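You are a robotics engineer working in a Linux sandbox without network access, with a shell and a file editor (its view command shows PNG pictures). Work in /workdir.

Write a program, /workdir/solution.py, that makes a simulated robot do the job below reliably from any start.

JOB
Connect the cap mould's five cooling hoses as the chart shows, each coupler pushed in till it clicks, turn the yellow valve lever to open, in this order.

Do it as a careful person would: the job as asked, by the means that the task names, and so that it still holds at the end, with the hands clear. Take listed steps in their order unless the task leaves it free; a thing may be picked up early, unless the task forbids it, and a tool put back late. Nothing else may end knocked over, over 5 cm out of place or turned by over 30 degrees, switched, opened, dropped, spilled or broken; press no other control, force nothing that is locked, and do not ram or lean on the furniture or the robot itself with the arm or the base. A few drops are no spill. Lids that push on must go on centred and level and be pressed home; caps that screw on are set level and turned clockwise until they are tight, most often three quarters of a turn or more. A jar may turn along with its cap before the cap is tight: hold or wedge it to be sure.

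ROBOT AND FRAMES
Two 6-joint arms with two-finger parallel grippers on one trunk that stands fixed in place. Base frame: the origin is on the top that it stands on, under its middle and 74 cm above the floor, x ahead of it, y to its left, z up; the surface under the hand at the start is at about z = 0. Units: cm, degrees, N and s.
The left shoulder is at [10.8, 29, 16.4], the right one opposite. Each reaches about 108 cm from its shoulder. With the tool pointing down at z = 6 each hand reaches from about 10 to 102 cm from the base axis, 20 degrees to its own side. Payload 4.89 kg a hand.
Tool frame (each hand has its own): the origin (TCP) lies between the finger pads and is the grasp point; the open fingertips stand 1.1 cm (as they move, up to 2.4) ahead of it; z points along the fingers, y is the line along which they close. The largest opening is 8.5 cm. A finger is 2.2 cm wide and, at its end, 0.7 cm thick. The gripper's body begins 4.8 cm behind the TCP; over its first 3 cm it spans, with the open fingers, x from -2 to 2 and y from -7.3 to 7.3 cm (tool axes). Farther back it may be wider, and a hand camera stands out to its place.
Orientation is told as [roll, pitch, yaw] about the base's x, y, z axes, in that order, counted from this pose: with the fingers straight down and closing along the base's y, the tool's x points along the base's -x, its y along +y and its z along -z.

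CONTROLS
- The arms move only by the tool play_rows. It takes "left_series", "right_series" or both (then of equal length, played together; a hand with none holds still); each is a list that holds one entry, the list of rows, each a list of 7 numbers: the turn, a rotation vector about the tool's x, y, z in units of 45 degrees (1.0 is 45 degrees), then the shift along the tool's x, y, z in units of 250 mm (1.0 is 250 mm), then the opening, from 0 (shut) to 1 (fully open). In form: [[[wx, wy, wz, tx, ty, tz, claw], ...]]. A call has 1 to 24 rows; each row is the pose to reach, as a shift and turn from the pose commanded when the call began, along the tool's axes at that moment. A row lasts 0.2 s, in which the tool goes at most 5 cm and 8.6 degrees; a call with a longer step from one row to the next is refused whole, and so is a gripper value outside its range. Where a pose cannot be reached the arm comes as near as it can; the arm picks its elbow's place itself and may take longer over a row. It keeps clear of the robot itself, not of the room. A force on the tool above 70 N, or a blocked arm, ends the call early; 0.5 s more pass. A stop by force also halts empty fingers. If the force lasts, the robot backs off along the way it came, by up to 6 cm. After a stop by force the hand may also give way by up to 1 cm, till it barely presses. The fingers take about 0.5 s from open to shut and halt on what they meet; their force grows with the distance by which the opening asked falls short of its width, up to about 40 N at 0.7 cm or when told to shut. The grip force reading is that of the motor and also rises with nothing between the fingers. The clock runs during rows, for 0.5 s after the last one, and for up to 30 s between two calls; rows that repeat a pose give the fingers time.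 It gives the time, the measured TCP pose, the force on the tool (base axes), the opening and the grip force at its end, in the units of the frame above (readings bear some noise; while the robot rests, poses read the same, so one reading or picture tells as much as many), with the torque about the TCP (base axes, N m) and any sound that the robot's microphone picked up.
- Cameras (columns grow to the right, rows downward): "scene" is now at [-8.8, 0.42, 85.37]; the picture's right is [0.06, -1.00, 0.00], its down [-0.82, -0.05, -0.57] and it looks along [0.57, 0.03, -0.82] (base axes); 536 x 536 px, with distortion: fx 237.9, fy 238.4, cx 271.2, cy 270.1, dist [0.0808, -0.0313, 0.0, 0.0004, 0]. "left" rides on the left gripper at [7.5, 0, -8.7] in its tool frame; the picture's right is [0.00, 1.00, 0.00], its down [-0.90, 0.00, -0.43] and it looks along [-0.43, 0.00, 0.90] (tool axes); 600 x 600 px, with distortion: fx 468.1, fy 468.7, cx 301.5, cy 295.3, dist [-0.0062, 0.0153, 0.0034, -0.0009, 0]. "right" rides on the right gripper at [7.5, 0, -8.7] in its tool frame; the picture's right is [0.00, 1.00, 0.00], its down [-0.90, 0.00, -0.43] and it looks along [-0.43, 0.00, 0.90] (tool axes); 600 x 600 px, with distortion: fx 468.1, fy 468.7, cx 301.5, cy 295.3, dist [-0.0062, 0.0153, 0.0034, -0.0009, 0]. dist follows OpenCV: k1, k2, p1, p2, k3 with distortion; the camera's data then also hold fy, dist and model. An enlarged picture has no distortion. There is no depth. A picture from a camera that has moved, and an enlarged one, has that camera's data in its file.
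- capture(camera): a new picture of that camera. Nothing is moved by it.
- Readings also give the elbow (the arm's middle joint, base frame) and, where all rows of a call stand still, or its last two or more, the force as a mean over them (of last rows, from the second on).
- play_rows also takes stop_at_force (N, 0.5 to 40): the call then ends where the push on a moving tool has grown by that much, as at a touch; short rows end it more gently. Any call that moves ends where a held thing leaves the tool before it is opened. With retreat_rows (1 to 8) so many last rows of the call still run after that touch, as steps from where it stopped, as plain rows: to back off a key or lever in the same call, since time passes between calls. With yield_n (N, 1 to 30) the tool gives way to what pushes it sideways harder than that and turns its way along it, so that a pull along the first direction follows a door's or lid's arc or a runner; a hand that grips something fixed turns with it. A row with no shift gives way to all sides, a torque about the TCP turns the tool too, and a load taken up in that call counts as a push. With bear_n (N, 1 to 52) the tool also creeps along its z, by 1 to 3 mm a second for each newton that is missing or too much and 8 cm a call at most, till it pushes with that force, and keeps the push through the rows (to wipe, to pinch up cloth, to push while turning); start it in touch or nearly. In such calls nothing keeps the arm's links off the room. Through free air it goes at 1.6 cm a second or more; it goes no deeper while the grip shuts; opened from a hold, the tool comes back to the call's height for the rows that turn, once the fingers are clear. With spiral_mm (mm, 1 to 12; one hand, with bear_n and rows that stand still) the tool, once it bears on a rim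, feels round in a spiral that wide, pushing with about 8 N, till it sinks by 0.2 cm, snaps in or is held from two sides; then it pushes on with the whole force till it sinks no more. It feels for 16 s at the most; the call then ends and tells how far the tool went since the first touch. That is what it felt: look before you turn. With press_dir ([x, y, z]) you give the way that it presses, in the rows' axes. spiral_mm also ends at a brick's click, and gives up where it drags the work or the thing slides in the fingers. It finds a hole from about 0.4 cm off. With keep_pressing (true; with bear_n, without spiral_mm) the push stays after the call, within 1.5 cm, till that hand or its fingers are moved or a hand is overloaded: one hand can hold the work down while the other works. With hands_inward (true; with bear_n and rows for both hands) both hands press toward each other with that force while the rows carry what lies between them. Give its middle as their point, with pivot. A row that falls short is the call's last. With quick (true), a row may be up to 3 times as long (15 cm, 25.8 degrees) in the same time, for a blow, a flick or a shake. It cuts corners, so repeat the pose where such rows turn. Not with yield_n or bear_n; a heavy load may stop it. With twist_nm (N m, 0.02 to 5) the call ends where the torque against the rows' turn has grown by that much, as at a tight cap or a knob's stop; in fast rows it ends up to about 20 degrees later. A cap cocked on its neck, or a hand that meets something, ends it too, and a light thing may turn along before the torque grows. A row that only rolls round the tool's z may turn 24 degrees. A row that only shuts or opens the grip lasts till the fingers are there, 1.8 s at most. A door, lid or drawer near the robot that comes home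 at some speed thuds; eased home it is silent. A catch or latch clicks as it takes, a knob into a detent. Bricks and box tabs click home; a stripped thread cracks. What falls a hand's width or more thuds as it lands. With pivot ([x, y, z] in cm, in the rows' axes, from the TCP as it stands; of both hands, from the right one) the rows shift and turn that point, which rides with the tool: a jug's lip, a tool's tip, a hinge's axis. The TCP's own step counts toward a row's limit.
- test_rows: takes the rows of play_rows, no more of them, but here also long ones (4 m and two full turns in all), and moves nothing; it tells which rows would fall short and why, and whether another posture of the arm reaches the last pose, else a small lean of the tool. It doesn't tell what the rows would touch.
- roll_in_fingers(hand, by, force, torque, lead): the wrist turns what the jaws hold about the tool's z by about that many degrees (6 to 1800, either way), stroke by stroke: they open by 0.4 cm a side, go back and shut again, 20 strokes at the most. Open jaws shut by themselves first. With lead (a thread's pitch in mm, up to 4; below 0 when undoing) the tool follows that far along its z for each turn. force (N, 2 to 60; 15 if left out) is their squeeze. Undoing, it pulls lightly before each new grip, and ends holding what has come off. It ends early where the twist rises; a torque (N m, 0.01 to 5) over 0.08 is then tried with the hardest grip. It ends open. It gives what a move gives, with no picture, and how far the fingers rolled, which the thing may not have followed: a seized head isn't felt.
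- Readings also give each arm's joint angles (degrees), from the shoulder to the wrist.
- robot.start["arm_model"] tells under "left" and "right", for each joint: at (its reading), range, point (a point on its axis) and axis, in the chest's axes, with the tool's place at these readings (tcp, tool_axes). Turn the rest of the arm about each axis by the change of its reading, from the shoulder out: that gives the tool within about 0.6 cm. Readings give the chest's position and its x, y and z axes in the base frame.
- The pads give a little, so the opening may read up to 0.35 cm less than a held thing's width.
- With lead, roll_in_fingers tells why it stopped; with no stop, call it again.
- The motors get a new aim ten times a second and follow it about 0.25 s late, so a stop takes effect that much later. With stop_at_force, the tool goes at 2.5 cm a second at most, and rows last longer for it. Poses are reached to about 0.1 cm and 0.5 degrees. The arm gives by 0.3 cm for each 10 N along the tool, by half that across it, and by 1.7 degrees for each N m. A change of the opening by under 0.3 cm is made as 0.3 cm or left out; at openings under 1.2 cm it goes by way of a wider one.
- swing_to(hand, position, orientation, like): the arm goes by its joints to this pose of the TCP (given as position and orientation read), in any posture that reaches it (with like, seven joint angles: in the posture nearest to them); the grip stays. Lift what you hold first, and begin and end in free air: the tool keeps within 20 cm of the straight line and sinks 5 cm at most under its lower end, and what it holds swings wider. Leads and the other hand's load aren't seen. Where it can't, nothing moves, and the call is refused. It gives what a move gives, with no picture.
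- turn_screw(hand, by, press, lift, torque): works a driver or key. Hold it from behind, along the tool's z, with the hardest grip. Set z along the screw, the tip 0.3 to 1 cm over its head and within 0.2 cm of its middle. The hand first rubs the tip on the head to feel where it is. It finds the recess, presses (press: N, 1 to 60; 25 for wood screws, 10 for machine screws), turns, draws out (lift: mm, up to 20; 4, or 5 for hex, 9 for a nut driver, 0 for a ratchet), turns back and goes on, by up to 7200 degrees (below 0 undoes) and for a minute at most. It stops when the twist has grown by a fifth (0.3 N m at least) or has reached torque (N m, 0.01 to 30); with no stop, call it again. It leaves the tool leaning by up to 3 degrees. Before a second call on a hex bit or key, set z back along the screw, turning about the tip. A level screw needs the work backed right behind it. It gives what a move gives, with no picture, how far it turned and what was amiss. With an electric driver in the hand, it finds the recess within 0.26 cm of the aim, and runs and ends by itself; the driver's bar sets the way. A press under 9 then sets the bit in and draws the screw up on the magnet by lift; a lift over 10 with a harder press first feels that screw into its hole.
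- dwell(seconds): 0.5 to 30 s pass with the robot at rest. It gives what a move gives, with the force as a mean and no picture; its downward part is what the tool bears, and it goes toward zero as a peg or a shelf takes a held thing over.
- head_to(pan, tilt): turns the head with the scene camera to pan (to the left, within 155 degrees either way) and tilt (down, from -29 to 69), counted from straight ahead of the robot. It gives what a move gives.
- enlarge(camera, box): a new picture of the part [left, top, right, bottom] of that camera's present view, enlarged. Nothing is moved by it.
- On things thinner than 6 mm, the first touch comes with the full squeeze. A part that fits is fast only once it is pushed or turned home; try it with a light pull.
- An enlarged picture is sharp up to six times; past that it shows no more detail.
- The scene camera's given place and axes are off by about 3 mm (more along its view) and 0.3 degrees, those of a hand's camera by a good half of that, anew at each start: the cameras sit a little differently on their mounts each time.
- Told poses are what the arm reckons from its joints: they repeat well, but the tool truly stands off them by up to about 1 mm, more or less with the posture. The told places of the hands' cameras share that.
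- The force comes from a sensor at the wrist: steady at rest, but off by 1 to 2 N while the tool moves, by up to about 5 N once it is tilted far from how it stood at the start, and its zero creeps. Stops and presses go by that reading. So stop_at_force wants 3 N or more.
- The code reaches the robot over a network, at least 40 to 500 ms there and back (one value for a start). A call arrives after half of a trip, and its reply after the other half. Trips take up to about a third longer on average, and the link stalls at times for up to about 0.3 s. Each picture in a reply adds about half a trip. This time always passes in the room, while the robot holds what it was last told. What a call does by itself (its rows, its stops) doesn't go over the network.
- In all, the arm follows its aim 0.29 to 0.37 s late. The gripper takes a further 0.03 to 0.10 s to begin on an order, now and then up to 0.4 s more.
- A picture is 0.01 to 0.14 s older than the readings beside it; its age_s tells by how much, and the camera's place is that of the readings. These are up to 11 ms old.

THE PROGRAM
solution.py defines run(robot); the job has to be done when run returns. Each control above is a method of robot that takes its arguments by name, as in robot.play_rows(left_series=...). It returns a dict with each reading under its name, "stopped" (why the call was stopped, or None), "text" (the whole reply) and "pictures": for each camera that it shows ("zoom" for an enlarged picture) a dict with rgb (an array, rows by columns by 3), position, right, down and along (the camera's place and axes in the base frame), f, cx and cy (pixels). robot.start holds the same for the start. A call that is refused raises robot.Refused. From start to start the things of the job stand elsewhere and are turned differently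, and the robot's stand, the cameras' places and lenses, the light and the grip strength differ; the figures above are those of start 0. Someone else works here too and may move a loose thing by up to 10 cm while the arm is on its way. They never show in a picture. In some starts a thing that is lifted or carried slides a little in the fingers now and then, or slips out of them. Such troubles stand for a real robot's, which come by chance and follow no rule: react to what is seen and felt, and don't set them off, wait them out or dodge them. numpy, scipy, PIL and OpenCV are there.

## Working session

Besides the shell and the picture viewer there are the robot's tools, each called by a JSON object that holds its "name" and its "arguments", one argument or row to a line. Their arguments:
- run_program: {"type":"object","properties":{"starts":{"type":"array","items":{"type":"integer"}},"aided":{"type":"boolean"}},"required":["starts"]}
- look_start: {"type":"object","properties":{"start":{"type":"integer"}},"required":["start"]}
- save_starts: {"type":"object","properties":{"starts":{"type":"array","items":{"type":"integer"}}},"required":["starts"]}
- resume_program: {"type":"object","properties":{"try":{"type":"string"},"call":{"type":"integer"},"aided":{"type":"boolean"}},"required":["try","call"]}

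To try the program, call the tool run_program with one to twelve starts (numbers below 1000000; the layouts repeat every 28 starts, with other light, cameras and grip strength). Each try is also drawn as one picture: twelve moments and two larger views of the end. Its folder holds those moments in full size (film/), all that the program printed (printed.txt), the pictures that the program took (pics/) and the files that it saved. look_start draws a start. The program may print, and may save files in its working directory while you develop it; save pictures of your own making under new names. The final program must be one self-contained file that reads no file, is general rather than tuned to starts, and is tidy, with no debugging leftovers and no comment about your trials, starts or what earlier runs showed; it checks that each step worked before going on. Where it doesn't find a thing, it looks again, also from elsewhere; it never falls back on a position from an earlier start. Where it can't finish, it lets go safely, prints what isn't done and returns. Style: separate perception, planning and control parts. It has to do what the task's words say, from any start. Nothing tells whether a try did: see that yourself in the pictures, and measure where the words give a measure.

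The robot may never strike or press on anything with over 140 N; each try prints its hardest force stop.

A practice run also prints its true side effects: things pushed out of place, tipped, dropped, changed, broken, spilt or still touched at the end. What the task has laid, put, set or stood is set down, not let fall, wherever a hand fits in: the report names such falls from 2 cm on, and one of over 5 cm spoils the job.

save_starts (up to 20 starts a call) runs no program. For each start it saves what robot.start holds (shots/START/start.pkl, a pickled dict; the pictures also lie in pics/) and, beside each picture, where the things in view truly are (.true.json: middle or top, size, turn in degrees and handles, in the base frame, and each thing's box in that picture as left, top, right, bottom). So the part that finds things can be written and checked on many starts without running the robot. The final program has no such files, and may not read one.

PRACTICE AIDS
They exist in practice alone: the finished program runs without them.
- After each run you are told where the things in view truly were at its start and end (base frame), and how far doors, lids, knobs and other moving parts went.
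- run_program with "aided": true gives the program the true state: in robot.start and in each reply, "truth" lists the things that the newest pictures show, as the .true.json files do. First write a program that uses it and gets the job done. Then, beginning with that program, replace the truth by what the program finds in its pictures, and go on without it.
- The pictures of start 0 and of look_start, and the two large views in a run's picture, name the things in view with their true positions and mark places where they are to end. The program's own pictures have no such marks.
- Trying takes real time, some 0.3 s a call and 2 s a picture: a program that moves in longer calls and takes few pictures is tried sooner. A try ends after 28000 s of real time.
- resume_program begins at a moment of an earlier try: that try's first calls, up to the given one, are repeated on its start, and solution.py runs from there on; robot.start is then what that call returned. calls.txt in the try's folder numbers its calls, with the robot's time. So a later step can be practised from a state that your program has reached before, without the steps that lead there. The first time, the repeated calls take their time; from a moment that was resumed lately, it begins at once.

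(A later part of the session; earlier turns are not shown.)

```bash
cd /workdir; cat src/c_planning.py | head -330
```

```text
# ======================================================================================
# Planning
# ======================================================================================
# A pose is [x, y, z, yaw, tilt, roll]: tilt leans the hand toward its camera, roll leans it
# sideways. A route is a list of waypoints {side: pose}; a hand that isn't named stays.

PARK = {side: np.array([45.0, 35.0 * sign, 50.0, 0.0, 0.0, 0.0]) for side, sign in SIDES.items()}
FULL_OPENING = 8.5
JAW_GAP = 3.0
GRIP_STATION = -0.95
HOVER = 7.0
TRAVEL_HEIGHT, CARRY_HEIGHT, WAIT_HEIGHT, HANG_HEIGHT = 24.0, 17.0, 8.5, 35.0
READY_GAP, SEATED_GAP = 2.2, SHOULDER - NOSE_TIP
HAND_SPACING = 19.25
SPAN = HOSE_LENGTH - 2 * COLLAR_BACK
HANG_BACK, HANG_DROP = 17.7, 26.5
POST = (((-8, -3, 0), (7.2, 3, 11.5)), ((-5.5, -5.5, 0), (5.5, 5.5, 2)), ((-14, -4, 0), (1, 4, 90)))
ROOM = (MOULD, MOULD_PINS, SUPPLY, RETURN, LEVER, PIPEWORK, BRACKETS, CHART, BACK_WALL, SIDE_WALL)


def rotation(poses):
    """The tool's axes, as columns."""
    poses = np.asarray(poses, float)
    angles = np.stack([poses[..., 3], poses[..., 5], -poses[..., 4]], axis=-1)
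    return Rotation.from_euler("ZXY", angles, degrees=True).as_matrix() @ FINGERS_DOWN


def shifted(pose, shift):
    return pose + np.append(shift, [0, 0, 0])


def backed_off(pose, distance):
    return shifted(pose, -distance * rotation(pose)[:, 2])


def at_height(pose, height):
    return shifted(pose, (height - pose[2]) * UP)


def spread(start, route, step, turn):
    """Both hands' poses along a route, at most a step and a turn apart."""
    now, poses = dict(start), []
    for waypoint in route:
        goal = {**now, **waypoint}
        count = int(np.ceil(max(max(length(goal[s][:3] - now[s][:3]) / step,
                                    length(goal[s][3:] - now[s][3:]) / turn, 1) for s in now)))
        poses += [{s: now[s] + (goal[s] - now[s]) * k / count for s in now} for k in range(1, count + 1)]
        now = goal
    return poses


# ---- the robot's shape ---------------------------------------------------------------

def fingertip_reach(opening):
    return np.sqrt(33.06 - (opening / 2 - 0.55) ** 2) - 3.3


def hand_points(opening):
    """Points on the gripper's hull, in the tool's frame."""
    half, tip = opening / 2, fingertip_reach(opening)
    finger = [(half + out, tip - back) for out, back in
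              ((0.05, 0), (0.7, 0), (0.05, 1), (1.0, 1), (1.4, 2), (1.9, 3), (2.6, 4), (3.2, 5.1))]
    between = [(0, tip - back) for back in (2.5, 3.5, 4.5)]
    points = [(x, sign * y, z) for x in (-1.1, -0.37, 0.37, 1.1) for sign in (-1, 1) for y, z in finger + between]
    points += [(x, sign * y, z) for x in (-1.35, 1.35) for sign in (-1, 1)
               for y, z in ((5.4, -4.8), (6.3, -5.9), (6.75, -7.1), (5.5, -8.5))]
    points += [(x, sign * y, z) for x in (-2, 2) for sign in (-1, 1) for y, z in ((half + 1.5, -2), (2, -4.8))]
    points += [(*(3.75 * direction(angle)[:2]), z) for angle in range(0, 360, 30) for z in (-8, -12)]
    return np.array(points, float)


def arm_shape(side, poses, opening=JAW_GAP):
    """Spheres that cover an arm at poses (n, 6), and whether it can take each of them."""
    mirror = np.array([1, SIDES[side], 1])
    poses = np.asarray(poses, float) * np.append(mirror, [SIDES[side], 1, SIDES[side]])
    axes, tcp = rotation(poses), poses[:, :3]
    base = np.broadcast_to([6.0, 42.0, 16.4], tcp.shape)
    wrist = tcp - 24.2 * axes[..., 2]
    radius = length((wrist - base)[:, :2])
    swing = heading_of(wrist - base) + np.degrees(np.arcsin(np.minimum(1, 13.4 / radius)))
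    outward, inward = direction(swing), direction(swing - 90)
    knuckle = wrist - 10 * unit(np.cross(inward, axes[..., 2]))
    forearm_end = knuckle - 12.7 * inward
    out, high = np.sum((knuckle - base) * outward, axis=1), knuckle[:, 2] - base[:, 2]
    stretch = np.hypot(out, high)
    lean = np.arctan2(out, high) - np.arccos(np.clip((42.5 ** 2 + stretch ** 2 - 39.2 ** 2) / (85 * stretch), -1, 1))
    upper = np.sin(lean)[:, None] * outward + np.cos(lean)[:, None] * UP
    elbow, shoulder = base + 42.5 * upper, base + 13.8 * inward
    camera = tcp + axes @ [7.5, 0, -9.5]
    lens = camera - shoulder
    lens_gap = length(lens - np.clip(np.sum(lens * upper, axis=1), 0, 42.5)[:, None] * upper)
    able = ((radius > 15) & (stretch > 15.8) & (stretch < 79) & (np.degrees(lean) > -44) & (lens_gap > 11.3)
            & (np.abs(poses[:, 3] - swing) < 168))
    links = ((base - 10 * UP, base, 7.0, 2), (base, shoulder, 7.0, 3), (shoulder, shoulder + 42.5 * upper, 5.6, 8),
             (elbow + 2 * inward, elbow + 14.5 * inward, 5.9, 3), (elbow + 0.7 * inward, forearm_end, 4.3, 8),
             (forearm_end, knuckle, 4.6, 3), (knuckle, wrist, 4.6, 3), (wrist, tcp - 12 * axes[..., 2], 4.0, 4), (camera, camera, 3.0, 1))
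    centres = [np.linspace(first, last, count, axis=1) for first, last, _, count in links]
    radii = [np.full(count, size) for _, _, size, count in links]
    hand = hand_points(opening)
    centres.append(tcp[:, None] + hand @ axes.swapaxes(1, 2))
    radii.append(np.zeros(len(hand)))
    return np.concatenate(centres, axis=1) * mirror, np.concatenate(radii), able


def box_distance(points, boxes):
    low, high = np.array(boxes, float).swapaxes(0, 1)
    outside = np.maximum(low - points[..., None, :], points[..., None, :] - high)
    return (length(np.maximum(outside, 0)) + np.minimum(outside.max(axis=-1), 0)).min(axis=-1)


def room_gaps(fixture, centres, radii):
    """The distance of each of an arm's spheres from the room and from the robot's post."""
    return np.minimum(box_distance(fixture.local(centres), ROOM), box_distance(centres, POST)) - radii


def arm_fits(fixture, side, poses, margin, opening=JAW_GAP):
    centres, radii, able = arm_shape(side, poses, opening)
    return bool(able.all() and room_gaps(fixture, centres, radii).min() >= margin)


def route_fits(fixture, start, route, opening=JAW_GAP):
    """Whether both arms can follow a route, clear of the room and of each other.

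    A part that is too near already at the start only has to come no nearer.
    """
    def clear(gaps, margin):
        return bool(np.all(gaps >= np.minimum(margin, gaps[0] - 0.1)))

    poses = [start] + spread(start, route, 4.0, 15.0)
    centres = {}
    for side in SIDES:
        centres[side], radii, able = arm_shape(side, [pose[side] for pose in poses], opening)
        if any(side in waypoint for waypoint in route):
            if np.any(able[:-1] & ~able[1:]) or not (able[-1] and clear(room_gaps(fixture, centres[side], radii), 0.25)):
                return False
    bulky = (radii > 0) | (np.arange(len(radii)) % 3 == 0)
    radii = np.maximum(radii[bulky], 1.0)
    return clear(length(centres["left"][:, bulky, None] - centres["right"][:, None, bulky]) - radii[:, None] - radii, 1.0)


def first_fitting(fixture, start, routes):
    return next((route for route in routes if route_fits(fixture, start, route)), None)


# ---- grips ---------------------------------------------------------------------------

@dataclass(frozen=True)
class Grip:
    """A way to hold a coupler: the camera rides over the hose or, if backward, over the nose."""
    side: str
    tilt: float
    backward: bool = False

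    def unwind(self, heading):
        """The count of a heading that keeps the wrist within its range."""
        sign, half_turn = SIDES[self.side], 180 * self.backward
        return sign * (wrap(sign * (heading + half_turn) + 35) - 35) - half_turn

    def depth(self):
        """How far ahead of the TCP the coupler lies when the fingertips just reach the bench."""
        tilt = np.radians(abs(self.tilt))
        return fingertip_reach(2 * BODY_RADIUS) - (BODY_RADIUS - 0.04 - 1.1 * np.sin(tilt)) / np.cos(tilt)

    def pose(self, centre, heading, roll=0.0):
        pose = np.array([*(centre + GRIP_STATION * direction(heading)), heading + 180 * self.backward, self.tilt, roll])
        return backed_off(pose, self.depth())

    def taking(self, coupler):
        return self.pose(coupler.centre, self.unwind(coupler.heading))

    def carried(self, pose):
        """The centre, axis and upward direction of the coupler in a hand at this pose."""
        axes = rotation(pose)
        tilt = np.radians(self.tilt)
        axis = axes @ [-np.cos(tilt), 0, np.sin(tilt)] * (-1 if self.backward else 1)
        upward = axes @ [-np.sin(tilt), 0, -np.cos(tilt)]
        return pose[:3] + self.depth() * axes[:, 2] - GRIP_STATION * axis, axis, upward


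PLUG_TILTS = (10.0, 6.0)
PLUG_ROLLS = (0.0, 12.0, 22.0)
MOVING_GRIPS = ((10.0, False), (0.0, False), (10.0, True), (22.0, False), (-12.0, False), (22.0, True), (-12.0, True))


@dataclass
class Hold:
    """One hand's part in a plan: the coupler that it takes, and the socket, if any, for it."""
    grip: Grip
    coupler: Coupler
    socket: str = None
    roll: float = 0.0

    def facing(self, fixture, gap):
        """The pose with the coupler's nose that far in front of its socket."""
        return self.grip.pose(fixture.socket(self.socket, NOSE_TIP + gap), fixture.yaw, self.roll)


@dataclass
class Plan:
    """An action: the hands come in by the approach, take their holds, if any, and follow the route."""
    kind: str
    hose: Hose
    spot: np.ndarray
    holds: list
    route: list
    approach: list = None
    rehearsal: list = None


def end_of(start, route):
    return {side: pose for waypoint in [start] + route for side, pose in waypoint.items()}


def detours(side, pose):
    """A pose, and poses farther from the arm's base, where the elbow doesn't swing back as much."""
    outward = unit((pose[:3] - [6, 42 * SIDES[side], 0]) * [1, 1, 0])
    ways = (direction(0.0), outward, direction(-70.0 * SIDES[side]))
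    shifts = [distance * way for distance in (8, 16, 24) for way in ways]
    return [pose] + [shifted(pose, shift) for shift in shifts]


def transit(fixture, start, side, goal):
    """A route for one empty hand between the parked pose and a pose over the bench, or None."""
    low = min(goal, start[side], key=lambda pose: pose[2])
    return first_fitting(fixture, start, ([{side: at_height(via, max(height, low[2]))}, {side: goal}]
                                          for via in detours(side, low) for height in (TRAVEL_HEIGHT, 14.0)))


def withdrawal(fixture, start, side):
    """A route that draws an open hand back from its work and parks it, or None."""
    for distance in (HOVER, 4.5, 2.0, 0.0):
        back = [{side: backed_off(start[side], distance)}]
        way = route_fits(fixture, start, back) and transit(fixture, end_of(start, back), side, PARK[side])
        if way:
            return back + way
    return None


def ready_route(hold, fixture):
    ready = hold.facing(fixture, READY_GAP)
    return [{hold.grip.side: shifted(ready, (WAIT_HEIGHT - SOCKET_HEIGHT) * UP)}, {hold.grip.side: ready}]


def work_out(plan, fixture):
    """Adds the approach to a plan, and all that the hands will do in it; False if it doesn't fit."""
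    taking = {hold.grip.side: hold.grip.taking(hold.coupler) for hold in plan.holds}
    first = {side: backed_off(pose, HOVER) for side, pose in taking.items()} or plan.route[0]
    work = ([taking] if taking else []) + plan.route
    if not route_fits(fixture, {**PARK, **first}, work):
        return False
    plan.approach = []
    for side in sorted(first, reverse=True):
        way = transit(fixture, end_of(PARK, plan.approach), side, first[side])
        if way is None:
            return False
        plan.approach += way
    route = plan.approach + work
    for side, hold in [(hold.grip.side, hold) for hold in plan.holds] or [(*first, None)]:
        steps = ready_route(hold, fixture) + [{side: hold.facing(fixture, SEATED_GAP)}] if hold and hold.socket else []
        way = route_fits(fixture, end_of(PARK, route), steps) and withdrawal(fixture, end_of(PARK, route + steps), side)
        if not way:
            return False
        route += steps + way
    plan.rehearsal = route
    return True


# ---- how a hose bends ----------------------------------------------------------------

def arc_chord(arc, turn):
    return arc * np.sinc(turn / 360.0)


def bend_route(holds, fixture, heights):
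    """Lifts a hose by both couplers, bends it to a U and brings it over the first socket."""
    first = holds[0]
    left, right = sorted(holds, key=lambda hold: hold.grip.side)
    arc = HOSE_LENGTH - 0.6
    headings = np.array([hold.grip.unwind(hold.coupler.heading) for hold in (left, right)])
    collars = np.array([hold.coupler.at(COLLAR_BACK) for hold in (left, right)])
    across = direction(fixture.yaw + 90)
    goal = (fixture.socket(first.socket, NOSE_TIP + READY_GAP - COLLAR_BACK)
            - SIDES[first.grip.side] * HAND_SPACING / 2 * across)
    chord_heading = heading_of(collars[0] - collars[1])
    slack = min(0.0, length(collars[0] - collars[1]) - arc_chord(arc, 180 - headings[0] + headings[1]))
    route = []
    for share, height in zip(np.linspace(0, 1, len(heights)), heights):
        now = headings + (fixture.yaw - headings) * share
        chord = (arc_chord(arc, 180 - now[0] + now[1]) + (1 - share) * slack
                 + share * (HAND_SPACING - arc_chord(arc, 180)))
        half = chord / 2 * direction(chord_heading + (fixture.yaw + 90 - chord_heading) * share)
        middle = (collars.mean(axis=0) * (1 - share) + goal * share) * [1, 1, 0] + height * UP
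        route.append({hold.grip.side: hold.grip.pose(middle + sign * half - COLLAR_BACK * direction(heading),
                                                     heading, share * first.roll)
                      for hold, heading, sign in zip((left, right), now, (1, -1))})
    return route + [{side: shifted(pose, (WAIT_HEIGHT - heights[-1]) * UP) for side, pose in route[-1].items()}]


def tethered_end(fixture, socket, turn, height):
    """Where the free coupler is when a hose curves away from its socket by a turn."""
    collar = fixture.socket(socket, SHOULDER - COLLAR_BACK) * [1, 1, 0] + height * UP
    back = fixture.yaw + 180
    return collar + arc_chord(HOSE_LENGTH - 0.8, turn) * direction(back + turn / 2) - COLLAR_BACK * direction(back + turn)


def swing_route(hold, fixture, anchor):
    """Lifts the free coupler of a hose whose other one is seated, and curves it round to its socket."""
    way = np.sign(SOCKETS[anchor] - SOCKETS[hold.socket])
    turn = wrap(hold.coupler.heading - fixture.yaw - 180)
    if abs(hold.grip.unwind(hold.coupler.heading) - (fixture.yaw + turn - 180 * way)) > 1:
        return None
    error = (hold.coupler.centre - tethered_end(fixture, anchor, turn, 0)) * [1, 1, 0]
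    goal = fixture.socket(hold.socket, NOSE_TIP + READY_GAP) - tethered_end(fixture, anchor, 180 * way, SOCKET_HEIGHT)
    route = []
    for share in np.linspace(0, 1, 6):
        now = turn + (180 * way - turn) * share
        centre = tethered_end(fixture, anchor, now, WAIT_HEIGHT) + (1 - share) ** 2 * error + share ** 3 * goal
        route.append({hold.grip.side: hold.grip.pose(centre, fixture.yaw + now - 180 * way, share * hold.roll)})
    return route


def unswing_route(hold, fixture, anchor, turn):
    """Takes the free coupler from over its socket back to the bench, where the hose curves by a turn."""
    way = np.sign(SOCKETS[anchor] - SOCKETS[hold.socket])
    steps = [(now, WAIT_HEIGHT) for now in np.linspace(180, turn, 4)] + [(turn, BODY_RADIUS)]
    return [{hold.grip.side: hold.grip.pose(tethered_end(fixture, anchor, way * now, height),
                                            fixture.yaw + way * (now - 180))} for now, height in steps]


def hang_route(fixture, start, side):
```

```bash
cd /workdir; sed -n 331,700p src/c_planning.py
```

```text
    """Lifts a hose by the held coupler till it hangs free, as straight up as the arm can; or None."""
    return first_fitting(fixture, start, ([{side: shifted(start[side], 5 * UP)}, {side: at_height(via, HANG_HEIGHT + 2)}]
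                                          for via in detours(side, start[side])))


def lay_route(grip, goal):
    """Lays a hanging hose down straight, with the held coupler at goal."""
    heading, route = grip.unwind(goal.heading), []
    for height in (HANG_HEIGHT, 27.0, 20.0, 14.0, 8.0, 3.0, 0.0):
        share = min(1.0, height / HANG_DROP)
        back = (SPAN - HANG_BACK) * share ** 1.6 + 2.5 * share ** 0.5
        route.append({grip.side: grip.pose(goal.at(-back) + height * UP, heading)})
    return route


def loop_of(fixture, link):
    """The hose as it will lie once a link is made."""
    colour, left, right = link
    radius = min((SOCKETS[left] - SOCKETS[right]) / 2, HOSE_LENGTH / np.pi)
    leg = HOSE_LENGTH / 2 - np.pi * radius / 2
    run = np.linspace(-HOSE_LENGTH / 2, HOSE_LENGTH / 2, 31)
    angle = np.clip(run / radius, -np.pi / 2, np.pi / 2)
    out = SHOULDER - COLLAR_BACK + leg + radius * np.cos(angle) - np.abs(run - radius * angle)
    line = np.c_[-out, (SOCKETS[left] + SOCKETS[right]) / 2 - radius * np.sin(angle), np.full(31, 2.5)]
    return Hose(colour, fixture.world(line), [seated_coupler(fixture, name, colour) for name in (left, right)])


def seated_coupler(fixture, socket, colour):
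    return Coupler(fixture.socket(socket, SHOULDER), fixture.yaw, colour, socket)


class Clutter:
    """The hoses that fingers have to stay clear of."""

    def __init__(self, hoses):
        outlines = [outline_of(hose) for hose in hoses] + [(np.full((1, 3), 500.0), np.zeros(1))]
        self.points = np.vstack([points for points, _ in outlines])
        self.radii = np.concatenate([radii for _, radii in outlines])
        self.plan = cKDTree(self.points[:, :2])

    def gap(self, pose, opening=JAW_GAP):
        near = self.plan.query_ball_point(pose[:2], 10.0)
        if not near:
            return 10.0
        hand = pose[:3] + hand_points(opening) @ rotation(pose).T
        return float(np.min(cKDTree(hand).query(self.points[near])[0] - self.radii[near]))

    def distance(self, points):
        return self.plan.query(points[..., :2])[0]


# ---- choosing an action --------------------------------------------------------------

class Planner:
    """Proposes actions for the bench as last surveyed, the best first."""

    def __init__(self, fixture, links, hoses, history):
        self.fixture, self.hoses, self.history = fixture, hoses, history
        used = {end.socket for hose in hoses for end in hose.plugged()}
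        self.links = links
        self.loops = [hose for hose in hoses if hose.plugged()]
        self.open_links = sorted((link for link in links if not used & set(link[1:])),
                                 key=lambda link: SOCKETS[link[1]] - SOCKETS[link[2]])
        self.loose = sorted((hose for hose in hoses if not hose.plugged() and self.link_for(hose)),
                            key=lambda hose: -fixture.local(hose.line)[:, 0].mean())
        self.half_done = [hose for hose in hoses if len(hose.plugged()) == 1
                          and not used >= set(self.link_at(hose.plugged()[0].socket)[1:])]

    def link_for(self, hose):
        return next((link for link in self.open_links if link[0] == hose.colour), None)

    def link_at(self, socket):
        return next(link for link in self.links if socket in link[1:])

    def others(self, hose):
        return [other for other in self.hoses if other is not hose]

    def proposals(self):
        """Hoses that a loop would shut in go first, and the middle loop, which shuts in most, last."""
        stuck = [hose for hose in self.loose if not self.takeable(hose, self.loops)]
        threats = {hose: self.endangered_by(hose) for hose in self.loose}
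        harmless = [hose for hose in self.loose if not threats[hose]]
        outer = [hose for hose in harmless if hose.colour != "black"]
        endangered = [hose for hose in self.loose if any(hose in others for others in threats.values())]
        stages = ((self.finishes, self.half_done), (self.rakes, stuck), (self.connections, outer),
                  (self.connections, [hose for hose in harmless if hose in endangered or self.just_laid(hose)]),
                  (self.relocations, endangered), (self.relocations, outer), (self.connections, harmless),
                  (self.relocations, harmless), (self.connections, self.loose), (self.relocations, self.loose),
                  (self.rakes, self.half_done + self.loose))
        done = set()
        for make, hoses in stages:
            for hose in sorted(hoses, key=lambda h: sum(other not in self.loops for other in h.below)):
                if (make, hose) not in done:
                    done.add((make, hose))
                    yield from (plan for plan in make(hose)
                                if self.history.tries(plan) < 2 and work_out(plan, self.fixture))

    def just_laid(self, hose):
        return self.history.laid_last(hose)

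    def can_take(self, grip, coupler, clutter, margin=0.0):
        pose = grip.taking(coupler)
        return (arm_fits(self.fixture, grip.side, [pose, backed_off(pose, HOVER)], 0.6 + margin)
                and clutter.gap(pose) >= 0.25 + margin)

    def moving_grips(self, hose, clutter, margin=0.0):
        for (tilt, backward), coupler in itertools.product(MOVING_GRIPS, hose.loose()):
            for side in sorted(SIDES, key=lambda s: -SIDES[s] * coupler.centre[1]):
                grip = Grip(side, tilt, backward)
                if (SIDES[side] * coupler.centre[1] > -16 and self.can_take(grip, coupler, clutter, margin)
                        and hang_route(self.fixture, {**PARK, side: grip.taking(coupler)}, side)):
                    yield Hold(grip, coupler)

    def takeable(self, hose, obstacles, margin=0.0):
        return any(self.moving_grips(hose, Clutter(obstacles), margin))

    def endangered_by(self, hose):
        """The hoses that could no longer be taken up once this one is connected."""
        loops = self.loops + [loop_of(self.fixture, self.link_for(hose))]
        return [other for other in self.loose if other is not hose and self.takeable(other, self.loops, 0.6)
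                and not self.takeable(other, loops, 0.6)]

    def lies_level(self, hose, coupler):
        """Whether a coupler rests on the bench, with no other hose under its neck."""
        line = hose.line if coupler is hose.ends[0] else hose.line[::-1]
        neck = np.vstack([line[:5], coupler.centre, coupler.at(NOSE_TIP)])
        lying = [other for other in self.others(hose) if other not in hose.below]
        return Clutter(lying).distance(neck).min() > 0.7

    def plug_holds(self, side, coupler, socket, clutter):
        """Holds by which a hand can take a coupler and seat it, the most upright first."""
        for roll, tilt in itertools.product(PLUG_ROLLS, PLUG_TILTS):
            hold = Hold(Grip(side, tilt), coupler, socket, SIDES[side] * roll)
            poses = [hold.facing(self.fixture, gap) for gap in (READY_GAP + 0.7, SEATED_GAP)]
            if arm_fits(self.fixture, side, poses, 0.25) and self.can_take(hold.grip, coupler, clutter):
                yield hold

    def connections(self, hose):
        if len(hose.ends) < 2 or (hose.below and not self.just_laid(hose)):
            return
        left, right = sorted(hose.ends, key=lambda end: -end.centre[1])
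        askew = [heading_of(left.centre - right.centre) - 90, left.heading - 90, right.heading + 90]
        if np.max(np.abs(wrap(np.array(askew)))) <= 55 and all(self.lies_level(hose, end) for end in hose.ends):
            yield from self.two_handed(hose, left, right, Clutter(self.others(hose)))

    def two_handed(self, hose, left, right, clutter):
        _, left_socket, right_socket = self.link_for(hose)
        choices = [list(itertools.islice(self.plug_holds(side, coupler, socket, clutter), 2))
                   for side, coupler, socket in (("left", left, left_socket), ("right", right, right_socket))]
        in_front = max(self.fixture.local(end.centre)[0] for end in (left, right)) < -4
        profiles = [[WAIT_HEIGHT] * 5] * bool(in_front) + [[CARRY_HEIGHT] * 5]
        for pair, heights in itertools.product(itertools.product(*choices), profiles):
            holds = sorted(pair, key=lambda hold: -abs(SOCKETS[hold.socket]))
            for order in (holds, holds[::-1]):
                yield Plan("connect", hose, left.centre, order, bend_route(order, self.fixture, heights))

    def finishes(self, hose):
        anchor = hose.plugged()[0].socket
        socket = next(name for name in self.link_at(anchor)[1:] if name != anchor)
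        clutter = Clutter(self.others(hose))
        for coupler, side in itertools.product(hose.loose(), SIDES):
            for hold in self.plug_holds(side, coupler, socket, clutter):
                route = swing_route(hold, self.fixture, anchor)
                if route:
                    yield Plan("finish", hose, coupler.centre, [hold], route)

    def lanes(self, hose):
        """Straight places for a hose in which both hands can take it, as (left, right) couplers."""
        clutter = Clutter(self.others(hose))
        loops = Clutter(self.loops)
        lanes = grid(np.arange(11, self.fixture.x - 7, 1.25), around(25, 2.5), 90 + around(30, 7.5))
        ends = place_points(grid([SPAN / 2, -SPAN / 2], [0], [BODY_RADIUS]), lanes)
        stations = np.arange(-14, 14.1, 1.0)
        body = place_points(grid(stations, [0], [0]), lanes)
        necks = place_points(grid(np.r_[SPAN / 2 + around(2, 1), -SPAN / 2 + around(2, 1)], [0], [0]), lanes)
        bases = np.array([[6.0, 42.0], [6.0, -42.0]])
        room = np.minimum.reduce([clutter.distance(necks).min(axis=1) - 3,
                                  3 * (clutter.distance(body[:, np.abs(stations) > 9.5]).min(axis=1) - 1.2),
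                                  length(ends[..., :2] - bases).min(axis=1) - 22,
                                  -self.fixture.local(ends)[..., 0].max(axis=1) - 7.5,
                                  ends[..., 0].min(axis=1) - 9,
                                  length(body[..., :2]).min(axis=1) - 8])
        crossed = (clutter.distance(body) < 1.2) * np.where(np.abs(stations) > 8, 1.0, 0.35)
        merit = (np.minimum(room, 3.5) - 0.5 * crossed.sum(axis=1) - 0.3 * (loops.distance(body) < 1.5).sum(axis=1)
                 - np.abs(lanes[:, 2] - 90) / 40 - np.abs(lanes[:, 1]) / 40)
        for index in np.argsort(-np.where(room > 0, merit, -np.inf))[:min(200, np.sum(room > 0))]:
            pair = [Coupler(ends[index, k], wrap(lanes[index, 2] + 180 * k), hose.colour) for k in (0, 1)]
            if (all(self.can_take(Grip(side, PLUG_TILTS[0]), replace(end, centre=end.at(1.0)), clutter, 0.3)
                    for side, end in zip(SIDES, pair))
                    and any(work_out(plan, self.fixture)
                            for plan in itertools.islice(self.two_handed(hose, *pair, clutter), 4))):
                yield pair

    def lay_routes(self, grip, start, lane):
        """Ways to lay a held hose into a lane, the least turn of the hand first."""
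        lift = hang_route(self.fixture, start, grip.side)
        for goal in sorted(lane, key=lambda end: abs(grip.taking(end)[3] - start[grip.side][3])):
            if lift and arm_fits(self.fixture, grip.side, [grip.taking(goal)], 0.6):
                yield lift + lay_route(grip, goal)

    def relocations(self, hose):
        holds = list(itertools.islice(self.moving_grips(hose, Clutter(self.others(hose))), 4))
        for lane in itertools.islice(self.lanes(hose), 8 if holds else 0):
            for hold in holds:
                start = {**PARK, hold.grip.side: hold.grip.taking(hold.coupler)}
                for route in self.lay_routes(hold.grip, start, lane):
                    yield Plan("lay", hose, hold.coupler.centre, [hold], route)

    def set_down_routes(self, hose, hold, start, anchor):
        """Ways to put down the one coupler that is still held; anchor: the socket of the other, if any."""
        if anchor:
            clutter = Clutter(self.others(hose))
            routes = [unswing_route(hold, self.fixture, anchor, turn) for turn in (80, 70, 90, 60, 100, 45, 110, 120)]
            routes.sort(key=lambda route: clutter.gap(route[-1][hold.grip.side]) < 0.5)
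        else:
            routes = (route for lane in itertools.islice(self.lanes(hose), 8)
                      for route in self.lay_routes(hold.grip, start, lane))
        return (route for route in routes if route_fits(self.fixture, start, route))

    def rakes(self, hose):
        """Strokes with shut fingers that push a hose toward the open middle of the bench."""
        clutter = Clutter(self.hoses)
        middle = np.array([(self.fixture.x + 8) / 2, 0.0, 0.0])
        strokes = []
        for index in range(1, len(hose.line) - 1):
            point = hose.line[index] * [1, 1, 0]
            push = unit(np.cross(hose.line[index + 1] - hose.line[index - 1], UP))
            gain = (middle - point) @ push
            from_end = len(hose.line) - index if hose.plugged() else min(index, len(hose.line) - index)
            strokes.append((min(abs(gain), 10) - 0.4 * from_end, point, push * np.sign(gain)))
        for _, point, push in sorted(strokes, key=lambda stroke: -stroke[0]):
            for tilt, backward in ((12.0, False), (25.0, False), (0.0, True), (-15.0, True)):
                side = "left" if point[1] > 0 else "right"
                yaw = Grip(side, tilt).unwind(heading_of(push if backward else -push))
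                tip = point - 2.3 * push + (0.2 + 1.1 * np.sin(np.radians(abs(tilt)))) * UP
                down = backed_off(np.array([*tip, yaw, tilt, 0.0]), fingertip_reach(0.0))
                done = shifted(down, 11 * push)
                if arm_fits(self.fixture, side, [down, done], 0.5, 0.0) and clutter.gap(down, 0.0) > 0.25:
                    yield Plan("rake", hose, point, [], [{side: shifted(down, HOVER * UP)}, {side: down}, {side: done}])


class History:
    """What has been tried, so that the planner doesn't go round in circles."""

    def __init__(self):
        self.plans = []

    def tries(self, plan):
        return sum((old.kind, old.hose.colour) == (plan.kind, plan.hose.colour) and length(old.spot - plan.spot) < 1.5
                   for old in self.plans)

    def laid_last(self, hose):
        """Whether this is the hose that the last action laid down, and so lies on top."""
        if not self.plans or self.plans[-1].kind != "lay" or self.plans[-1].hose.colour != hose.colour:
            return False
        (pose,) = self.plans[-1].route[-1].values()
        centre, _, _ = self.plans[-1].holds[0].grip.carried(pose)
        return any(length(end.centre - centre) < 2.5 for end in hose.ends)


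def inspection_route(fixture, start, side):
    """A route to where a hand's camera sees the four outer sockets on its side, or None."""
    for across, (standoff, height, tilt) in itertools.product((18.6, 21.0), ((7, 19, 25), (5, 15, 16), (3, 13, 8))):
        pose = np.array([*fixture.world([-standoff, SIDES[side] * across, height]), fixture.yaw, tilt, 0.0])
        route = arm_fits(fixture, side, [pose], 0.8) and transit(fixture, start, side, pose)
        if route:
            return route
    return None


def lever_pose(fixture, angle):
    """The pose that holds the lever's handle when it is turned by an angle."""
    heading = fixture.yaw + 90 + angle
    handle = fixture.world([*LEVER_PIVOT, LEVER_TOP + 0.4]) + 5.4 * direction(heading)
    return np.array([*handle, heading - 180, 0.0, 0.0])
```

```bash
cd /workdir; cat src/b_perception.py; cat src/z_debug.py
```

```text
# ======================================================================================
# Perception
# ======================================================================================

class View:
    """A picture with its camera, split into layers that tell how well a pixel fits a colour."""

    def __init__(self, picture, shift=0.0):
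        self.origin = np.asarray(picture["position"], float) + shift
        u, _, vt = np.linalg.svd(np.array([picture[k] for k in ("right", "down", "along")], float))
        self.axes = u @ vt
        self.focal = np.array([picture["f"], picture.get("fy", picture["f"])], float)
        self.middle = np.array([picture["cx"], picture["cy"]], float)
        self.distortion = np.asarray(picture.get("dist", np.zeros(5)), float)
        self.layers = self._split(picture["rgb"])
        self.size = np.array(picture["rgb"].shape[1::-1])

    @staticmethod
    def _split(rgb):
        image = cv2.GaussianBlur(np.asarray(rgb, np.float32), (0, 0), 1.0)
        pixels = image.reshape(-1, 3)[::7]
        pale = pixels[np.ptp(pixels, axis=1) < 0.35 * pixels.max(axis=1) + 1]
        white = np.median(pale[pale.mean(axis=1) >= np.percentile(pale.mean(axis=1), 60)], axis=0)
        r, g, b = np.moveaxis(image / white, -1, 0)
        redness = (r - g) / (r + g + 0.06)
        yellowness = (g - b) / (g + b + 0.06)
        return {"brass": ramp(yellowness, 0.08, 0.26) * ramp(redness, 0.36, 0.24),
                "red": ramp(redness, 0.2, 0.38),
                "blue": ramp((b - r) / (b + r + 0.06), 0.18, 0.4),
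                "black": ramp(np.maximum(np.maximum(r, g), b), 0.5, 0.3),
                "yellow": (np.minimum(r, g) - b) / (g + b + 0.06),
                "light": (r + g + b) / 3}

    def project(self, points):
        seen = (points - self.origin) @ self.axes.T
        depth = np.maximum(seen[..., 2], 1e-3)
        x, y = np.clip(seen[..., 0] / depth, -1.6, 1.6), np.clip(seen[..., 1] / depth, -1.6, 1.6)
        k1, k2, p1, p2, k3 = self.distortion
        r2 = x * x + y * y
        gain = 1 + r2 * (k1 + r2 * (k2 + r2 * k3))
        bent = np.stack([x * gain + 2 * p1 * x * y + p2 * (r2 + 2 * x * x),
                         y * gain + 2 * p2 * x * y + p1 * (r2 + 2 * y * y)], axis=-1)
        return bent * self.focal + self.middle

    def shows(self, points, border=2):
        pixels = self.project(points)
        return np.all((pixels > border) & (pixels < self.size - 1 - border), axis=-1)

    def read(self, layer, points):
        """A layer's values at points in space; zero outside the picture."""
        pixels = self.project(points)
        return ndimage.map_coordinates(self.layers[layer], [pixels[..., 1], pixels[..., 0]], order=1)

    def drop(self, points, old_height, new_height):
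        """Slides points along their lines of sight from one height to another."""
        share = (self.origin[2] - new_height) / (self.origin[2] - old_height)
        return self.origin + (points - self.origin) * np.asarray(share)[..., None]

    def box_round(self, points):
        """The square part of the picture that holds the points."""
        pixels = self.project(points)
        low, high = pixels.min(axis=0), pixels.max(axis=0)
        side = min(np.max(high - low), self.size.min())
        corner = np.clip((low + high - side) / 2, 0, self.size - side)
        return [int(v) for v in (*corner, *(corner + side))]


def best_of(score, trials):
    values = np.concatenate([score(part) for part in np.array_split(trials, 1 + len(trials) // 3000)])
    return trials[np.argmax(values)], float(values.max())


def polish(score, start, steps):
    """The nearest peak of a score."""
    simplex = np.vstack([np.zeros(len(steps)), np.eye(len(steps))])
    found = optimize.minimize(lambda z: -score((start + z * steps)[None])[0], simplex[0], method="Nelder-Mead",
                              options={"initial_simplex": simplex, "xatol": 0.03, "fatol": 1e-4})
    return start + found.x * steps, -float(found.fun)


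# ---- the fixture ---------------------------------------------------------------------

def hexagon_score(view, centres, yaw):
    """How well brass rings with dark bores stand at the centres (..., 3) of upright faces."""
    angles = np.radians(np.arange(0, 360, 30))
    across = direction(np.asarray(yaw) + 90.0)[..., None, :]
    circle = np.cos(angles)[:, None] * across + np.sin(angles)[:, None] * UP

    def ring(radius):
        return view.read("brass", centres[..., None, :] + radius * circle).mean(axis=-1)

    return (ring(0.68) + ring(0.88)) / 2 - (ring(0.4) + ring(1.2)) / 2


def locate_manifolds(view):
    """The fixture's rough place, from its blue and its red block, or None."""
    skin = np.vstack([grid([0], [-4, 0, 4], [1, 6, 9]), grid([2, 5], [-4, 4], [10])])
    rim = np.vstack([grid([-2], [-4, 0, 4], [0]), grid([0], [-7, 7], [1, 4]), grid([8.5], [-4, 4], [10])])

    def score(frames):
        total = 0.0
        for layer, box in (("blue", SUPPLY), ("red", RETURN)):
            middle = [0, (box[0][1] + box[1][1]) / 2, 0]
            total += view.read(layer, place_points(skin + middle, frames)).mean(axis=-1)
            total -= view.read(layer, place_points(rim + middle, frames)).mean(axis=-1)
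        return total / 2

    frame, value = best_of(score, grid(np.arange(22, 70), around(28, 1), around(18, 3)))
    return Fixture(*frame) if value > 0.5 else None


def fit_sockets(views, guess, reach):
    """The fixture's place from the sockets that each view shows, or None.

    views: pairs of a view and the names of its sockets.
    """
    def score(frames):
        parts = [hexagon_score(view, place_points([[0, SOCKETS[n], SOCKET_HEIGHT] for n in names], frames),
                               frames[:, 2:]) for view, names in views]
        return np.concatenate(parts, axis=1).mean(axis=1)

    start = np.array([guess.x, guess.y, guess.yaw])
    frame, _ = best_of(score, start + grid(around(reach, 0.3), around(reach, 0.3), around(reach * 1.2, 0.6)))
    frame, value = polish(score, frame, np.array([0.15, 0.15, 0.3]))
    return Fixture(*frame) if value > 0.1 else None


def find_socket(view, fixture, name):
    """A socket's middle as this view shows it, or None."""
    def score(shifts):
        return hexagon_score(view, fixture.socket(name) + fixture.world(np.pad(shifts, ((0, 0), (0, 1))))
                             - fixture.world([0, 0, 0]), fixture.yaw)

    shift, _ = best_of(score, grid(around(1.0, 0.1), around(0.8, 0.1)))
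    shift, value = polish(score, shift, np.array([0.05, 0.05]))
    return fixture.world([shift[0], SOCKETS[name] + shift[1], SOCKET_HEIGHT]) if value > 0.3 else None


def read_chart(view, fixture):
    """The chart's links as (colour, left socket, right socket), or None if it can't be read.

    The chart draws the sockets in their order on a bar, and each hose as an arc under it.
    """
    cell = 0.08
    heights, across = np.arange(38, 14, -cell), np.arange(21, -21, -cell)
    points = fixture.world(grid([15], across, heights)).reshape(len(across), len(heights), 3).swapaxes(0, 1)
    layers = {name: view.read(name, points) for name in ("blue", "red", "light")}
    paper = np.percentile(layers["light"], 75)
    ink = (layers["light"] < 0.68 * paper) | (layers["blue"] > 0.5) | (layers["red"] > 0.5)
    bar = np.flatnonzero((ink.mean(axis=1) > 0.6) & (layers["blue"].mean(axis=1) > 0.06)
                         & (layers["red"].mean(axis=1) > 0.06))
    if not len(bar):
        return None
    top = bar.max() + int(0.7 / cell)
    pieces, _ = ndimage.label(ink[top:], np.ones((3, 3)))
    runs, count = ndimage.label(ink[top])
    feet = {}
    for run in range(1, count + 1):
        columns = np.flatnonzero(runs == run)
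        feet.setdefault(pieces[0, columns[0]], []).append(columns.mean())
    arcs = {piece: ends for piece, ends in feet.items() if len(ends) == 2}
    order = sorted(sum(arcs.values(), []))
    if len(order) != len(SOCKETS):
        return None
    names, links = list(SOCKETS), []
    for piece, ends in arcs.items():
        tints = {colour: layers[colour][top:][pieces == piece].mean() for colour in ("blue", "red")}
        colour = max(tints, key=tints.get) if max(tints.values()) > 0.3 else "black"
        links.append((colour, names[order.index(ends[0])], names[order.index(ends[1])]))
    return links


def lever_angle(view, fixture):
    """How far the yellow lever is turned from shut toward open, or None if it isn't seen."""
    handle = grid(np.arange(2.5, 7.1, 0.5), [-0.8, 0, 0.8], [LEVER_TOP])
    beside = grid(np.arange(2.5, 7.1, 0.5), [-1.3, 1.3], [LEVER_TOP])
    pivot = fixture.world([*LEVER_PIVOT, 0])

    def score(trials):
        frames = trials + [pivot[0], pivot[1], fixture.yaw + 90]
        return (view.read("brass", place_points(handle, frames)).mean(axis=-1)
                - view.read("brass", place_points(beside, frames)).mean(axis=-1))

    trial, _ = best_of(score, grid(around(0.6, 0.2), around(0.6, 0.2), np.arange(-20, 111, 1.5)))
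    trial, value = polish(score, trial, np.array([0.1, 0.1, 1.0]))
    return trial[2] if value > 0.5 else None


# ---- couplers ------------------------------------------------------------------------

def coupler_score(view, centres, axes, slack):
    """How well the outline of a coupler's brass fits, for poses given as centres and axes (n, 3).

    Pairs of probes straddle each edge that the camera would see, slack to either side.
    """
    centres, axes = centres[:, None], axes[:, None]
    sight = view.origin - centres
    side = unit(np.cross(axes, sight))
    front = np.cross(side, axes)
    ahead = unit(np.cross(sight, side))
    ahead *= np.sign(np.sum(ahead * axes, axis=-1, keepdims=True))
    rim = np.where(np.sum(sight * axes, axis=-1, keepdims=True) > SHOULDER, -front, front)

    def column(*values):
        return np.array(values, float)[None, :, None]

    def contrast(edge, outward):
        return (view.read("brass", edge - slack * outward) - view.read("brass", edge + slack * outward)).mean(axis=1)

    def arc(station, radius, facing, *angles):
        turn = np.radians(column(*angles))
        spoke = np.cos(turn) * facing + np.sin(turn) * side
        return centres + station * axes + radius * spoke, spoke

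    signs = column(1, 1, 1, -1, -1, -1)
    flanks = contrast(centres + column(-0.8, 0, 0.7, -0.8, 0, 0.7) * axes + BODY_RADIUS * signs * side, signs * side)
    collar = contrast(arc(COLLAR_FRONT, BODY_RADIUS, front, -50, -25, 0, 25, 50)[0], -ahead)
    shoulder = contrast(arc(SHOULDER, BODY_RADIUS, rim, -60, -48, 48, 60)[0], ahead)
    nose = contrast(*arc(NOSE_TIP - NOSE_RADIUS, NOSE_RADIUS, ahead, -90, -45, 0, 0, 45, 90))
    return (flanks + collar + shoulder + nose) / 4


def fit_lying_coupler(view, centre, heading, reach, swing):
    """The coupler that lies on the bench near a guess, and how well it fits."""
    pixel = length(view.origin - centre) / view.focal[0]

    def score(slack):
        return lambda poses: coupler_score(view, poses * [1, 1, 0] + BODY_RADIUS * UP, direction(poses[:, 2]), slack)

    trials = [centre[0], centre[1], heading] + grid(around(reach, 0.25), around(reach, 0.25), around(swing, 10))
    pose, _ = best_of(score(0.35), trials)
    pose, _ = polish(score(max(0.2, 1.8 * pixel)), pose, np.array([0.15, 0.15, 5.0]))
    pose, value = polish(score(max(0.1, 1.8 * pixel)), pose, np.array([0.06, 0.06, 2.0]))
    collar = place_points(grid([-2.1, -1.8, -1.5], [-0.3, 0, 0.3], [1.6]), pose)
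    tints = {colour: view.read(colour, collar).mean() for colour in COLOURS}
    tints["black"] *= 1 - max(tints["blue"], tints["red"])
    colour = max(tints, key=tints.get)
    return Coupler(np.array([pose[0], pose[1], BODY_RADIUS]), wrap(pose[2]), colour), value


def held_offset(view, centre, axis, upward):
    """How far to its left a coupler that was just gripped shows, from its due place."""
    frame = np.array([axis, np.cross(upward, axis), upward])

    def score(slack):
        return lambda shifts: coupler_score(view, centre + shifts @ frame, np.tile(axis, (len(shifts), 1)), slack)

    shift, _ = best_of(score(0.2), grid(around(1.2, 0.15), around(0.3, 0.15), around(0.6, 0.3)))
    return polish(score(0.07), shift, np.array([0.08, 0.05, 0.08]))[0][1]


def brass_edges(view, centre, axis, upward):
    """The stations at which a held coupler's brass body seems to begin and to end, or None."""
    stations = np.arange(-3.5, 4.0, 0.04)
    flanks = [centre + stations[:, None] * axis + across * np.cross(upward, axis)
              + np.sqrt(BODY_RADIUS ** 2 - across ** 2) * upward for across in (-0.6, -0.5, 0.5, 0.6)]
    runs, count = ndimage.label(view.read("yellow", np.array(flanks)).mean(axis=0) > 0.17)
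    bodies = (stations[runs == run] for run in range(1, count + 1))
    return next((body[[0, -1]] for body in bodies if len(body) > 25), None)


# ---- the bench as a whole ------------------------------------------------------------

class BenchMap:
    """Several views from one place, drawn as a plan of the bench."""
    CELL = 0.125
    HEIGHT = 0.7

    def __init__(self, views, fixture):
        self.views, self.fixture = views, fixture
        self.corner = np.array([-12.0, fixture.y - BENCH_HALF_WIDTH - 3])
        xs = np.arange(self.corner[0], fixture.x + 22, self.CELL)
        ys = np.arange(self.corner[1], fixture.y + BENCH_HALF_WIDTH + 3, self.CELL)
        points = grid(xs, ys, [self.HEIGHT]).reshape(len(xs), len(ys), 3)
        self.layers = {name: np.zeros(points.shape[:2], np.float32) for name in ("brass", "red", "blue", "light")}
        self.hidden = np.ones(points.shape[:2], bool)
        for view in views:
            fresh = self.hidden & view.shows(points)
            self.hidden &= ~fresh
            for name, layer in self.layers.items():
                layer[fresh] = view.read(name, points[fresh])
        self.hidden |= self._shadow_of_fixture()
        self._find_dark_lines()
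        for name in ("brass",) + COLOURS:
            self.layers[name][self.hidden] = 0

    def cells(self, points):
        return (points[..., :2] - self.corner) / self.CELL

    def read(self, layer, points):
        return ndimage.map_coordinates(layer, np.moveaxis(self.cells(points), -1, 0), order=1)

    def _shadow_of_fixture(self):
        mask = np.zeros(self.hidden.shape, np.uint8)
        for low, high in (MOULD, MOULD_PINS, SUPPLY, RETURN, LEVER, PIPEWORK):
            corners = self.fixture.world(grid(*zip(np.subtract(low, 0.3), np.add(high, 0.5))))
            outline = self.cells(self.views[0].drop(corners, corners[:, 2], self.HEIGHT))[:, ::-1]
            cv2.fillConvexPoly(mask, cv2.convexHull(outline.round().astype(np.int32)), 1)
        return mask > 0

    def _find_dark_lines(self):
        light = self.layers["light"]
        width = int(2.6 / self.CELL) | 1
        ground = cv2.morphologyEx(light, cv2.MORPH_CLOSE, cv2.getStructuringElement(cv2.MORPH_ELLIPSE, (width, width)))
        tinted = np.maximum.reduce([self.layers[name] for name in ("brass", "red", "blue")])
        plain = 1 - cv2.dilate(tinted, np.ones((3, 3), np.uint8))
        self.layers["black"] = (ramp(light / np.maximum(ground, 0.05), 0.65, 0.4) * plain).astype(np.float32)

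    def blurred(self, name, radius):
        return cv2.GaussianBlur(self.layers[name], (0, 0), radius / self.CELL)

    def hose_evidence(self, colour):
        """High along the middle of hoses of a colour, and undecided where they may be covered."""
        own = np.minimum(1.0, 1.15 * self.blurred(colour, 0.25))
        others = np.maximum.reduce([self.blurred(name, 0.2) for name in ("brass",) + COLOURS if name != colour])
        return np.maximum(own, 0.4 * np.maximum(others, self.hidden)).astype(np.float32)


def find_loose_couplers(bench, seated):
    """All couplers that lie on the bench."""
    brass = bench.blurred("brass", 0.6)
    peaks = np.argwhere((brass > 0.3) & (brass == ndimage.maximum_filter(brass, size=int(1.5 / bench.CELL))))
    taken = [bench.views[0].drop(coupler.centre, SOCKET_HEIGHT, bench.HEIGHT) for coupler in seated]
    found = []
    for peak in sorted(peaks, key=lambda p: -brass[tuple(p)])[:24]:
        centre = np.append(bench.corner + peak * bench.CELL, BODY_RADIUS)
        off_bench = abs(bench.fixture.local(centre)[1]) > BENCH_HALF_WIDTH + 1
        if off_bench or any(length((centre - point)[:2]) < 1.7 for point in taken):
            continue
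        view = max(bench.views, key=lambda v: np.min(np.r_[v.project(centre), v.size - v.project(centre)]))
        coupler, value = fit_lying_coupler(view, centre, 0.0, 1.0, 180)
        if value > 0.33:
            found.append((value, coupler))
    couplers = []
    for _, coupler in sorted(found, key=lambda pair: -pair[0]):
        if all(length(coupler.centre - other.centre) > 1.5 for other in couplers):
            couplers.append(coupler)
    return couplers


def follow_hose(bench, evidence, start, goals):
    """Follows a hose from a collar for its length, with a beam search.

    start and goals: collars as (point, heading of the coupler). Gives the line, its cost
    and, for each goal that a line reaches, that line and its cost.
    """
    turns = np.array([-15.0, -9.0, -4.0, 0.0, 4.0, 9.0, 15.0])
    lines = start[0][None, None, :]
    headings, costs = np.array([start[1] + 180.0]), np.zeros(1)
    reached = {}
    for step in range(1, int(HOSE_LENGTH) + 3):
        parent = np.repeat(np.arange(len(costs)), len(turns))
        turn = np.tile(turns, len(costs))
        new_headings = headings[parent] + turn
        tips = lines[parent, -1] + direction(new_headings)
        new_costs = costs[parent] + 1 - bench.read(evidence, tips) + 0.0016 * turn ** 2
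        order = np.argsort(new_costs)
        keys = np.round(np.c_[tips[order, :2] / 0.3, new_headings[order] / 6]).astype(np.int64)
        keep = order[np.sort(np.unique(keys @ [1 << 40, 1 << 20, 1], return_index=True)[1])[:700]]
        lines = np.concatenate([lines[parent[keep]], tips[keep, None]], axis=1)
        headings, costs = new_headings[keep], new_costs[keep]
        if step == int(HOSE_LENGTH):
            free = lines[0], costs[0]
        for index, (point, heading) in enumerate(goals if step >= HOSE_LENGTH - 2 else ()):
            miss = length((lines[:, -1] - point)[:, :2])
            total = costs * HOSE_LENGTH / step + 2 * miss + np.abs(wrap(headings - heading)) / 15
            best = np.argmin(total)
            if miss[best] < 1.5 and total[best] < reached.get(index, (None, np.inf))[1]:
                reached[index] = lines[best], total[best]
    return free, reached


def raise_line(view, line, ends):
    """Gives a line from the plan its heights: a hose sags from a socket toward the bench."""
    run = np.arange(len(line), dtype=float)
    floor = 2.3 if sum(bool(end.socket) for end in ends) == 2 else HOSE_RADIUS
    heights = np.full(len(line), floor)
    for end, distance in zip(ends, (run, run[::-1])):
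        sag = 0.5 + 0.5 * np.cos(np.pi * np.minimum(distance / (15.0 if end.socket else 6.0), 1.0))
        heights = np.maximum(heights, floor + (end.centre[2] - floor) * sag)
    return view.drop(line * [1, 1, 0] + BenchMap.HEIGHT * UP, BenchMap.HEIGHT, heights)


def outline_of(hose):
    """Points along a hose and its couplers, with their radii."""
    steps = np.linspace(0, len(hose.line) - 1, 2 * len(hose.line) - 1)
    points = [np.stack([np.interp(steps, np.arange(len(hose.line)), axis) for axis in hose.line.T], axis=1)]
    radii = [np.full(len(steps), HOSE_RADIUS)]
    ends = list(hose.ends)
    if len(ends) == 1:
        heading = heading_of(hose.line[-1] - hose.line[-3])
        ends.append(Coupler(hose.line[-1] - COLLAR_BACK * direction(heading), heading, hose.colour))
    for end in ends:
        points.append(np.array([end.at(station) for station in (-1.7, -1.1, -0.5, 0.0, 0.4, 1.4, 2.0)]))
        radii.append([BODY_RADIUS] * 5 + [NOSE_RADIUS] * 2)
    return np.vstack(points), np.concatenate(radii)


def note_crossings(bench, hoses):
    """Notes for each hose which others lie on it, or may do so."""
    for hose, other in itertools.permutations(hoses, 2):
        points, _ = outline_of(hose)
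        gaps, _ = cKDTree(outline_of(other)[0][:, :2]).query(points[:, :2])
        if gaps.min() > 0.6:
            continue
        crossing = points[gaps <= max(0.35, gaps.min())]
        shown = {h: bench.read(bench.layers[h.colour], crossing).mean() for h in (hose, other)}
        if shown[hose] < shown[other] + 0.3:
            hose.below.append(other)


def find_hoses(bench, seated):
    """All hoses on the bench. seated: the couplers that are known to be in their sockets."""
    view, hoses = bench.views[0], []
    couplers = seated + find_loose_couplers(bench, seated)
    for colour in COLOURS:
        ends = [coupler for coupler in couplers if coupler.colour == colour]
        collars = [(view.drop(end.at(COLLAR_BACK), end.centre[2], bench.HEIGHT), end.heading) for end in ends]
        evidence = bench.hose_evidence(colour)
        traces = [follow_hose(bench, evidence, collar, collars) for collar in collars]
        joins = sorted((cost, first, second) for first, (free, reached) in enumerate(traces)
                       for second, (_, cost) in reached.items() if second != first and cost < free[1] + 6)
        single = set(range(len(ends)))
        for _, first, second in joins:
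            if {first, second} <= single:
                single -= {first, second}
                pair = [ends[first], ends[second]]
                hoses.append(Hose(colour, raise_line(view, traces[first][1][second][0], pair), pair))
        for index in sorted(single, key=lambda i: traces[i][0][1]):
            line = traces[index][0][0]
            hose = Hose(colour, raise_line(view, line, [ends[index]]), [ends[index]])
            fresh = np.ones(len(line), bool)
            for other in hoses:
                if other.colour == colour:
                    fresh &= cKDTree(other.line[:, :2]).query(hose.line[:, :2])[0] > 0.8
            if ends[index].socket or np.sum(fresh & (bench.read(evidence, line) > 0.6)) >= 12:
                hoses.append(hose)
    note_crossings(bench, hoses)
    return hoses




# ------------------------------------------------------------------ development only
import time as _time
np.set_printoptions(precision=2, suppress=True)
_LOG = open("log.txt", "w")
def _log(*a):
    print(*a, file=_LOG, flush=True)
def _wrap(owner, name, show):
    old = getattr(owner, name) if not isinstance(owner, dict) else owner[name]
    def new(*a, **k):
        out = old(*a, **k)
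        show(out, *a, **k)
        return out
    if isinstance(owner, dict): owner[name] = new
    else: setattr(owner, name, new)
def _play(out, self, base, poses, sides, **o):
    r = self.reply
    extra = [l for l in r["text"].splitlines() if not l.startswith(("left_", "right_", "time_s", "chest", "head "))]
    _log("t%.1f n%d" % (r["time_s"], len(poses)), o or "", *["%s %s F%s T%s op%.2f" % (s[0], self.pose[s], np.array(r[s + "_force"]), np.array(r[s + "_torque"]), r[s + "_opening"]) for s in sorted(sides)], [e[:230] for e in extra] or "")
_wrap(Arms, "play", _play)
_wrap(Arms, "can_follow", lambda out, *a: _log("can_follow", out))
_wrap(globals(), "fit_sockets", lambda out, *a: _log("fit_sockets", out))
_wrap(globals(), "find_socket", lambda out, v, f, n: _log("find_socket", n, None if out is None else out - f.socket(n)))
_wrap(globals(), "held_offset", lambda out, *a: _log("offset %.2f" % out))
_wrap(globals(), "brass_edges", lambda out, *a: _log("edges", out))
_wrap(globals(), "lever_angle", lambda out, *a: _log("lever", out))
_wrap(globals(), "fit_lying_coupler", lambda out, v, c, h, reach, swing: swing < 90 and _log("hover", out[0].centre - c, "%.1f" % wrap(out[0].heading - h), out[0].colour, "%.2f" % out[1]))
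_wrap(globals(), "find_hoses", lambda out, b, seated: _log("SURVEY", b.fixture, *["\n   %s %s below %s" % (h.colour, [e.socket or "(%.1f,%.1f,%.0f)" % (e.centre[0], e.centre[1], e.heading) for e in h.ends], [o.colour for o in h.below]) for h in out]))
_old_carry_out = Job.carry_out
def _carry_out(self, plan):
    _log("PLAN", plan.kind, plan.hose.colour, [(h.grip, h.socket, h.roll) for h in plan.holds], plan.route[-1])
    return _old_carry_out(self, plan)
Job.carry_out = _carry_out
```

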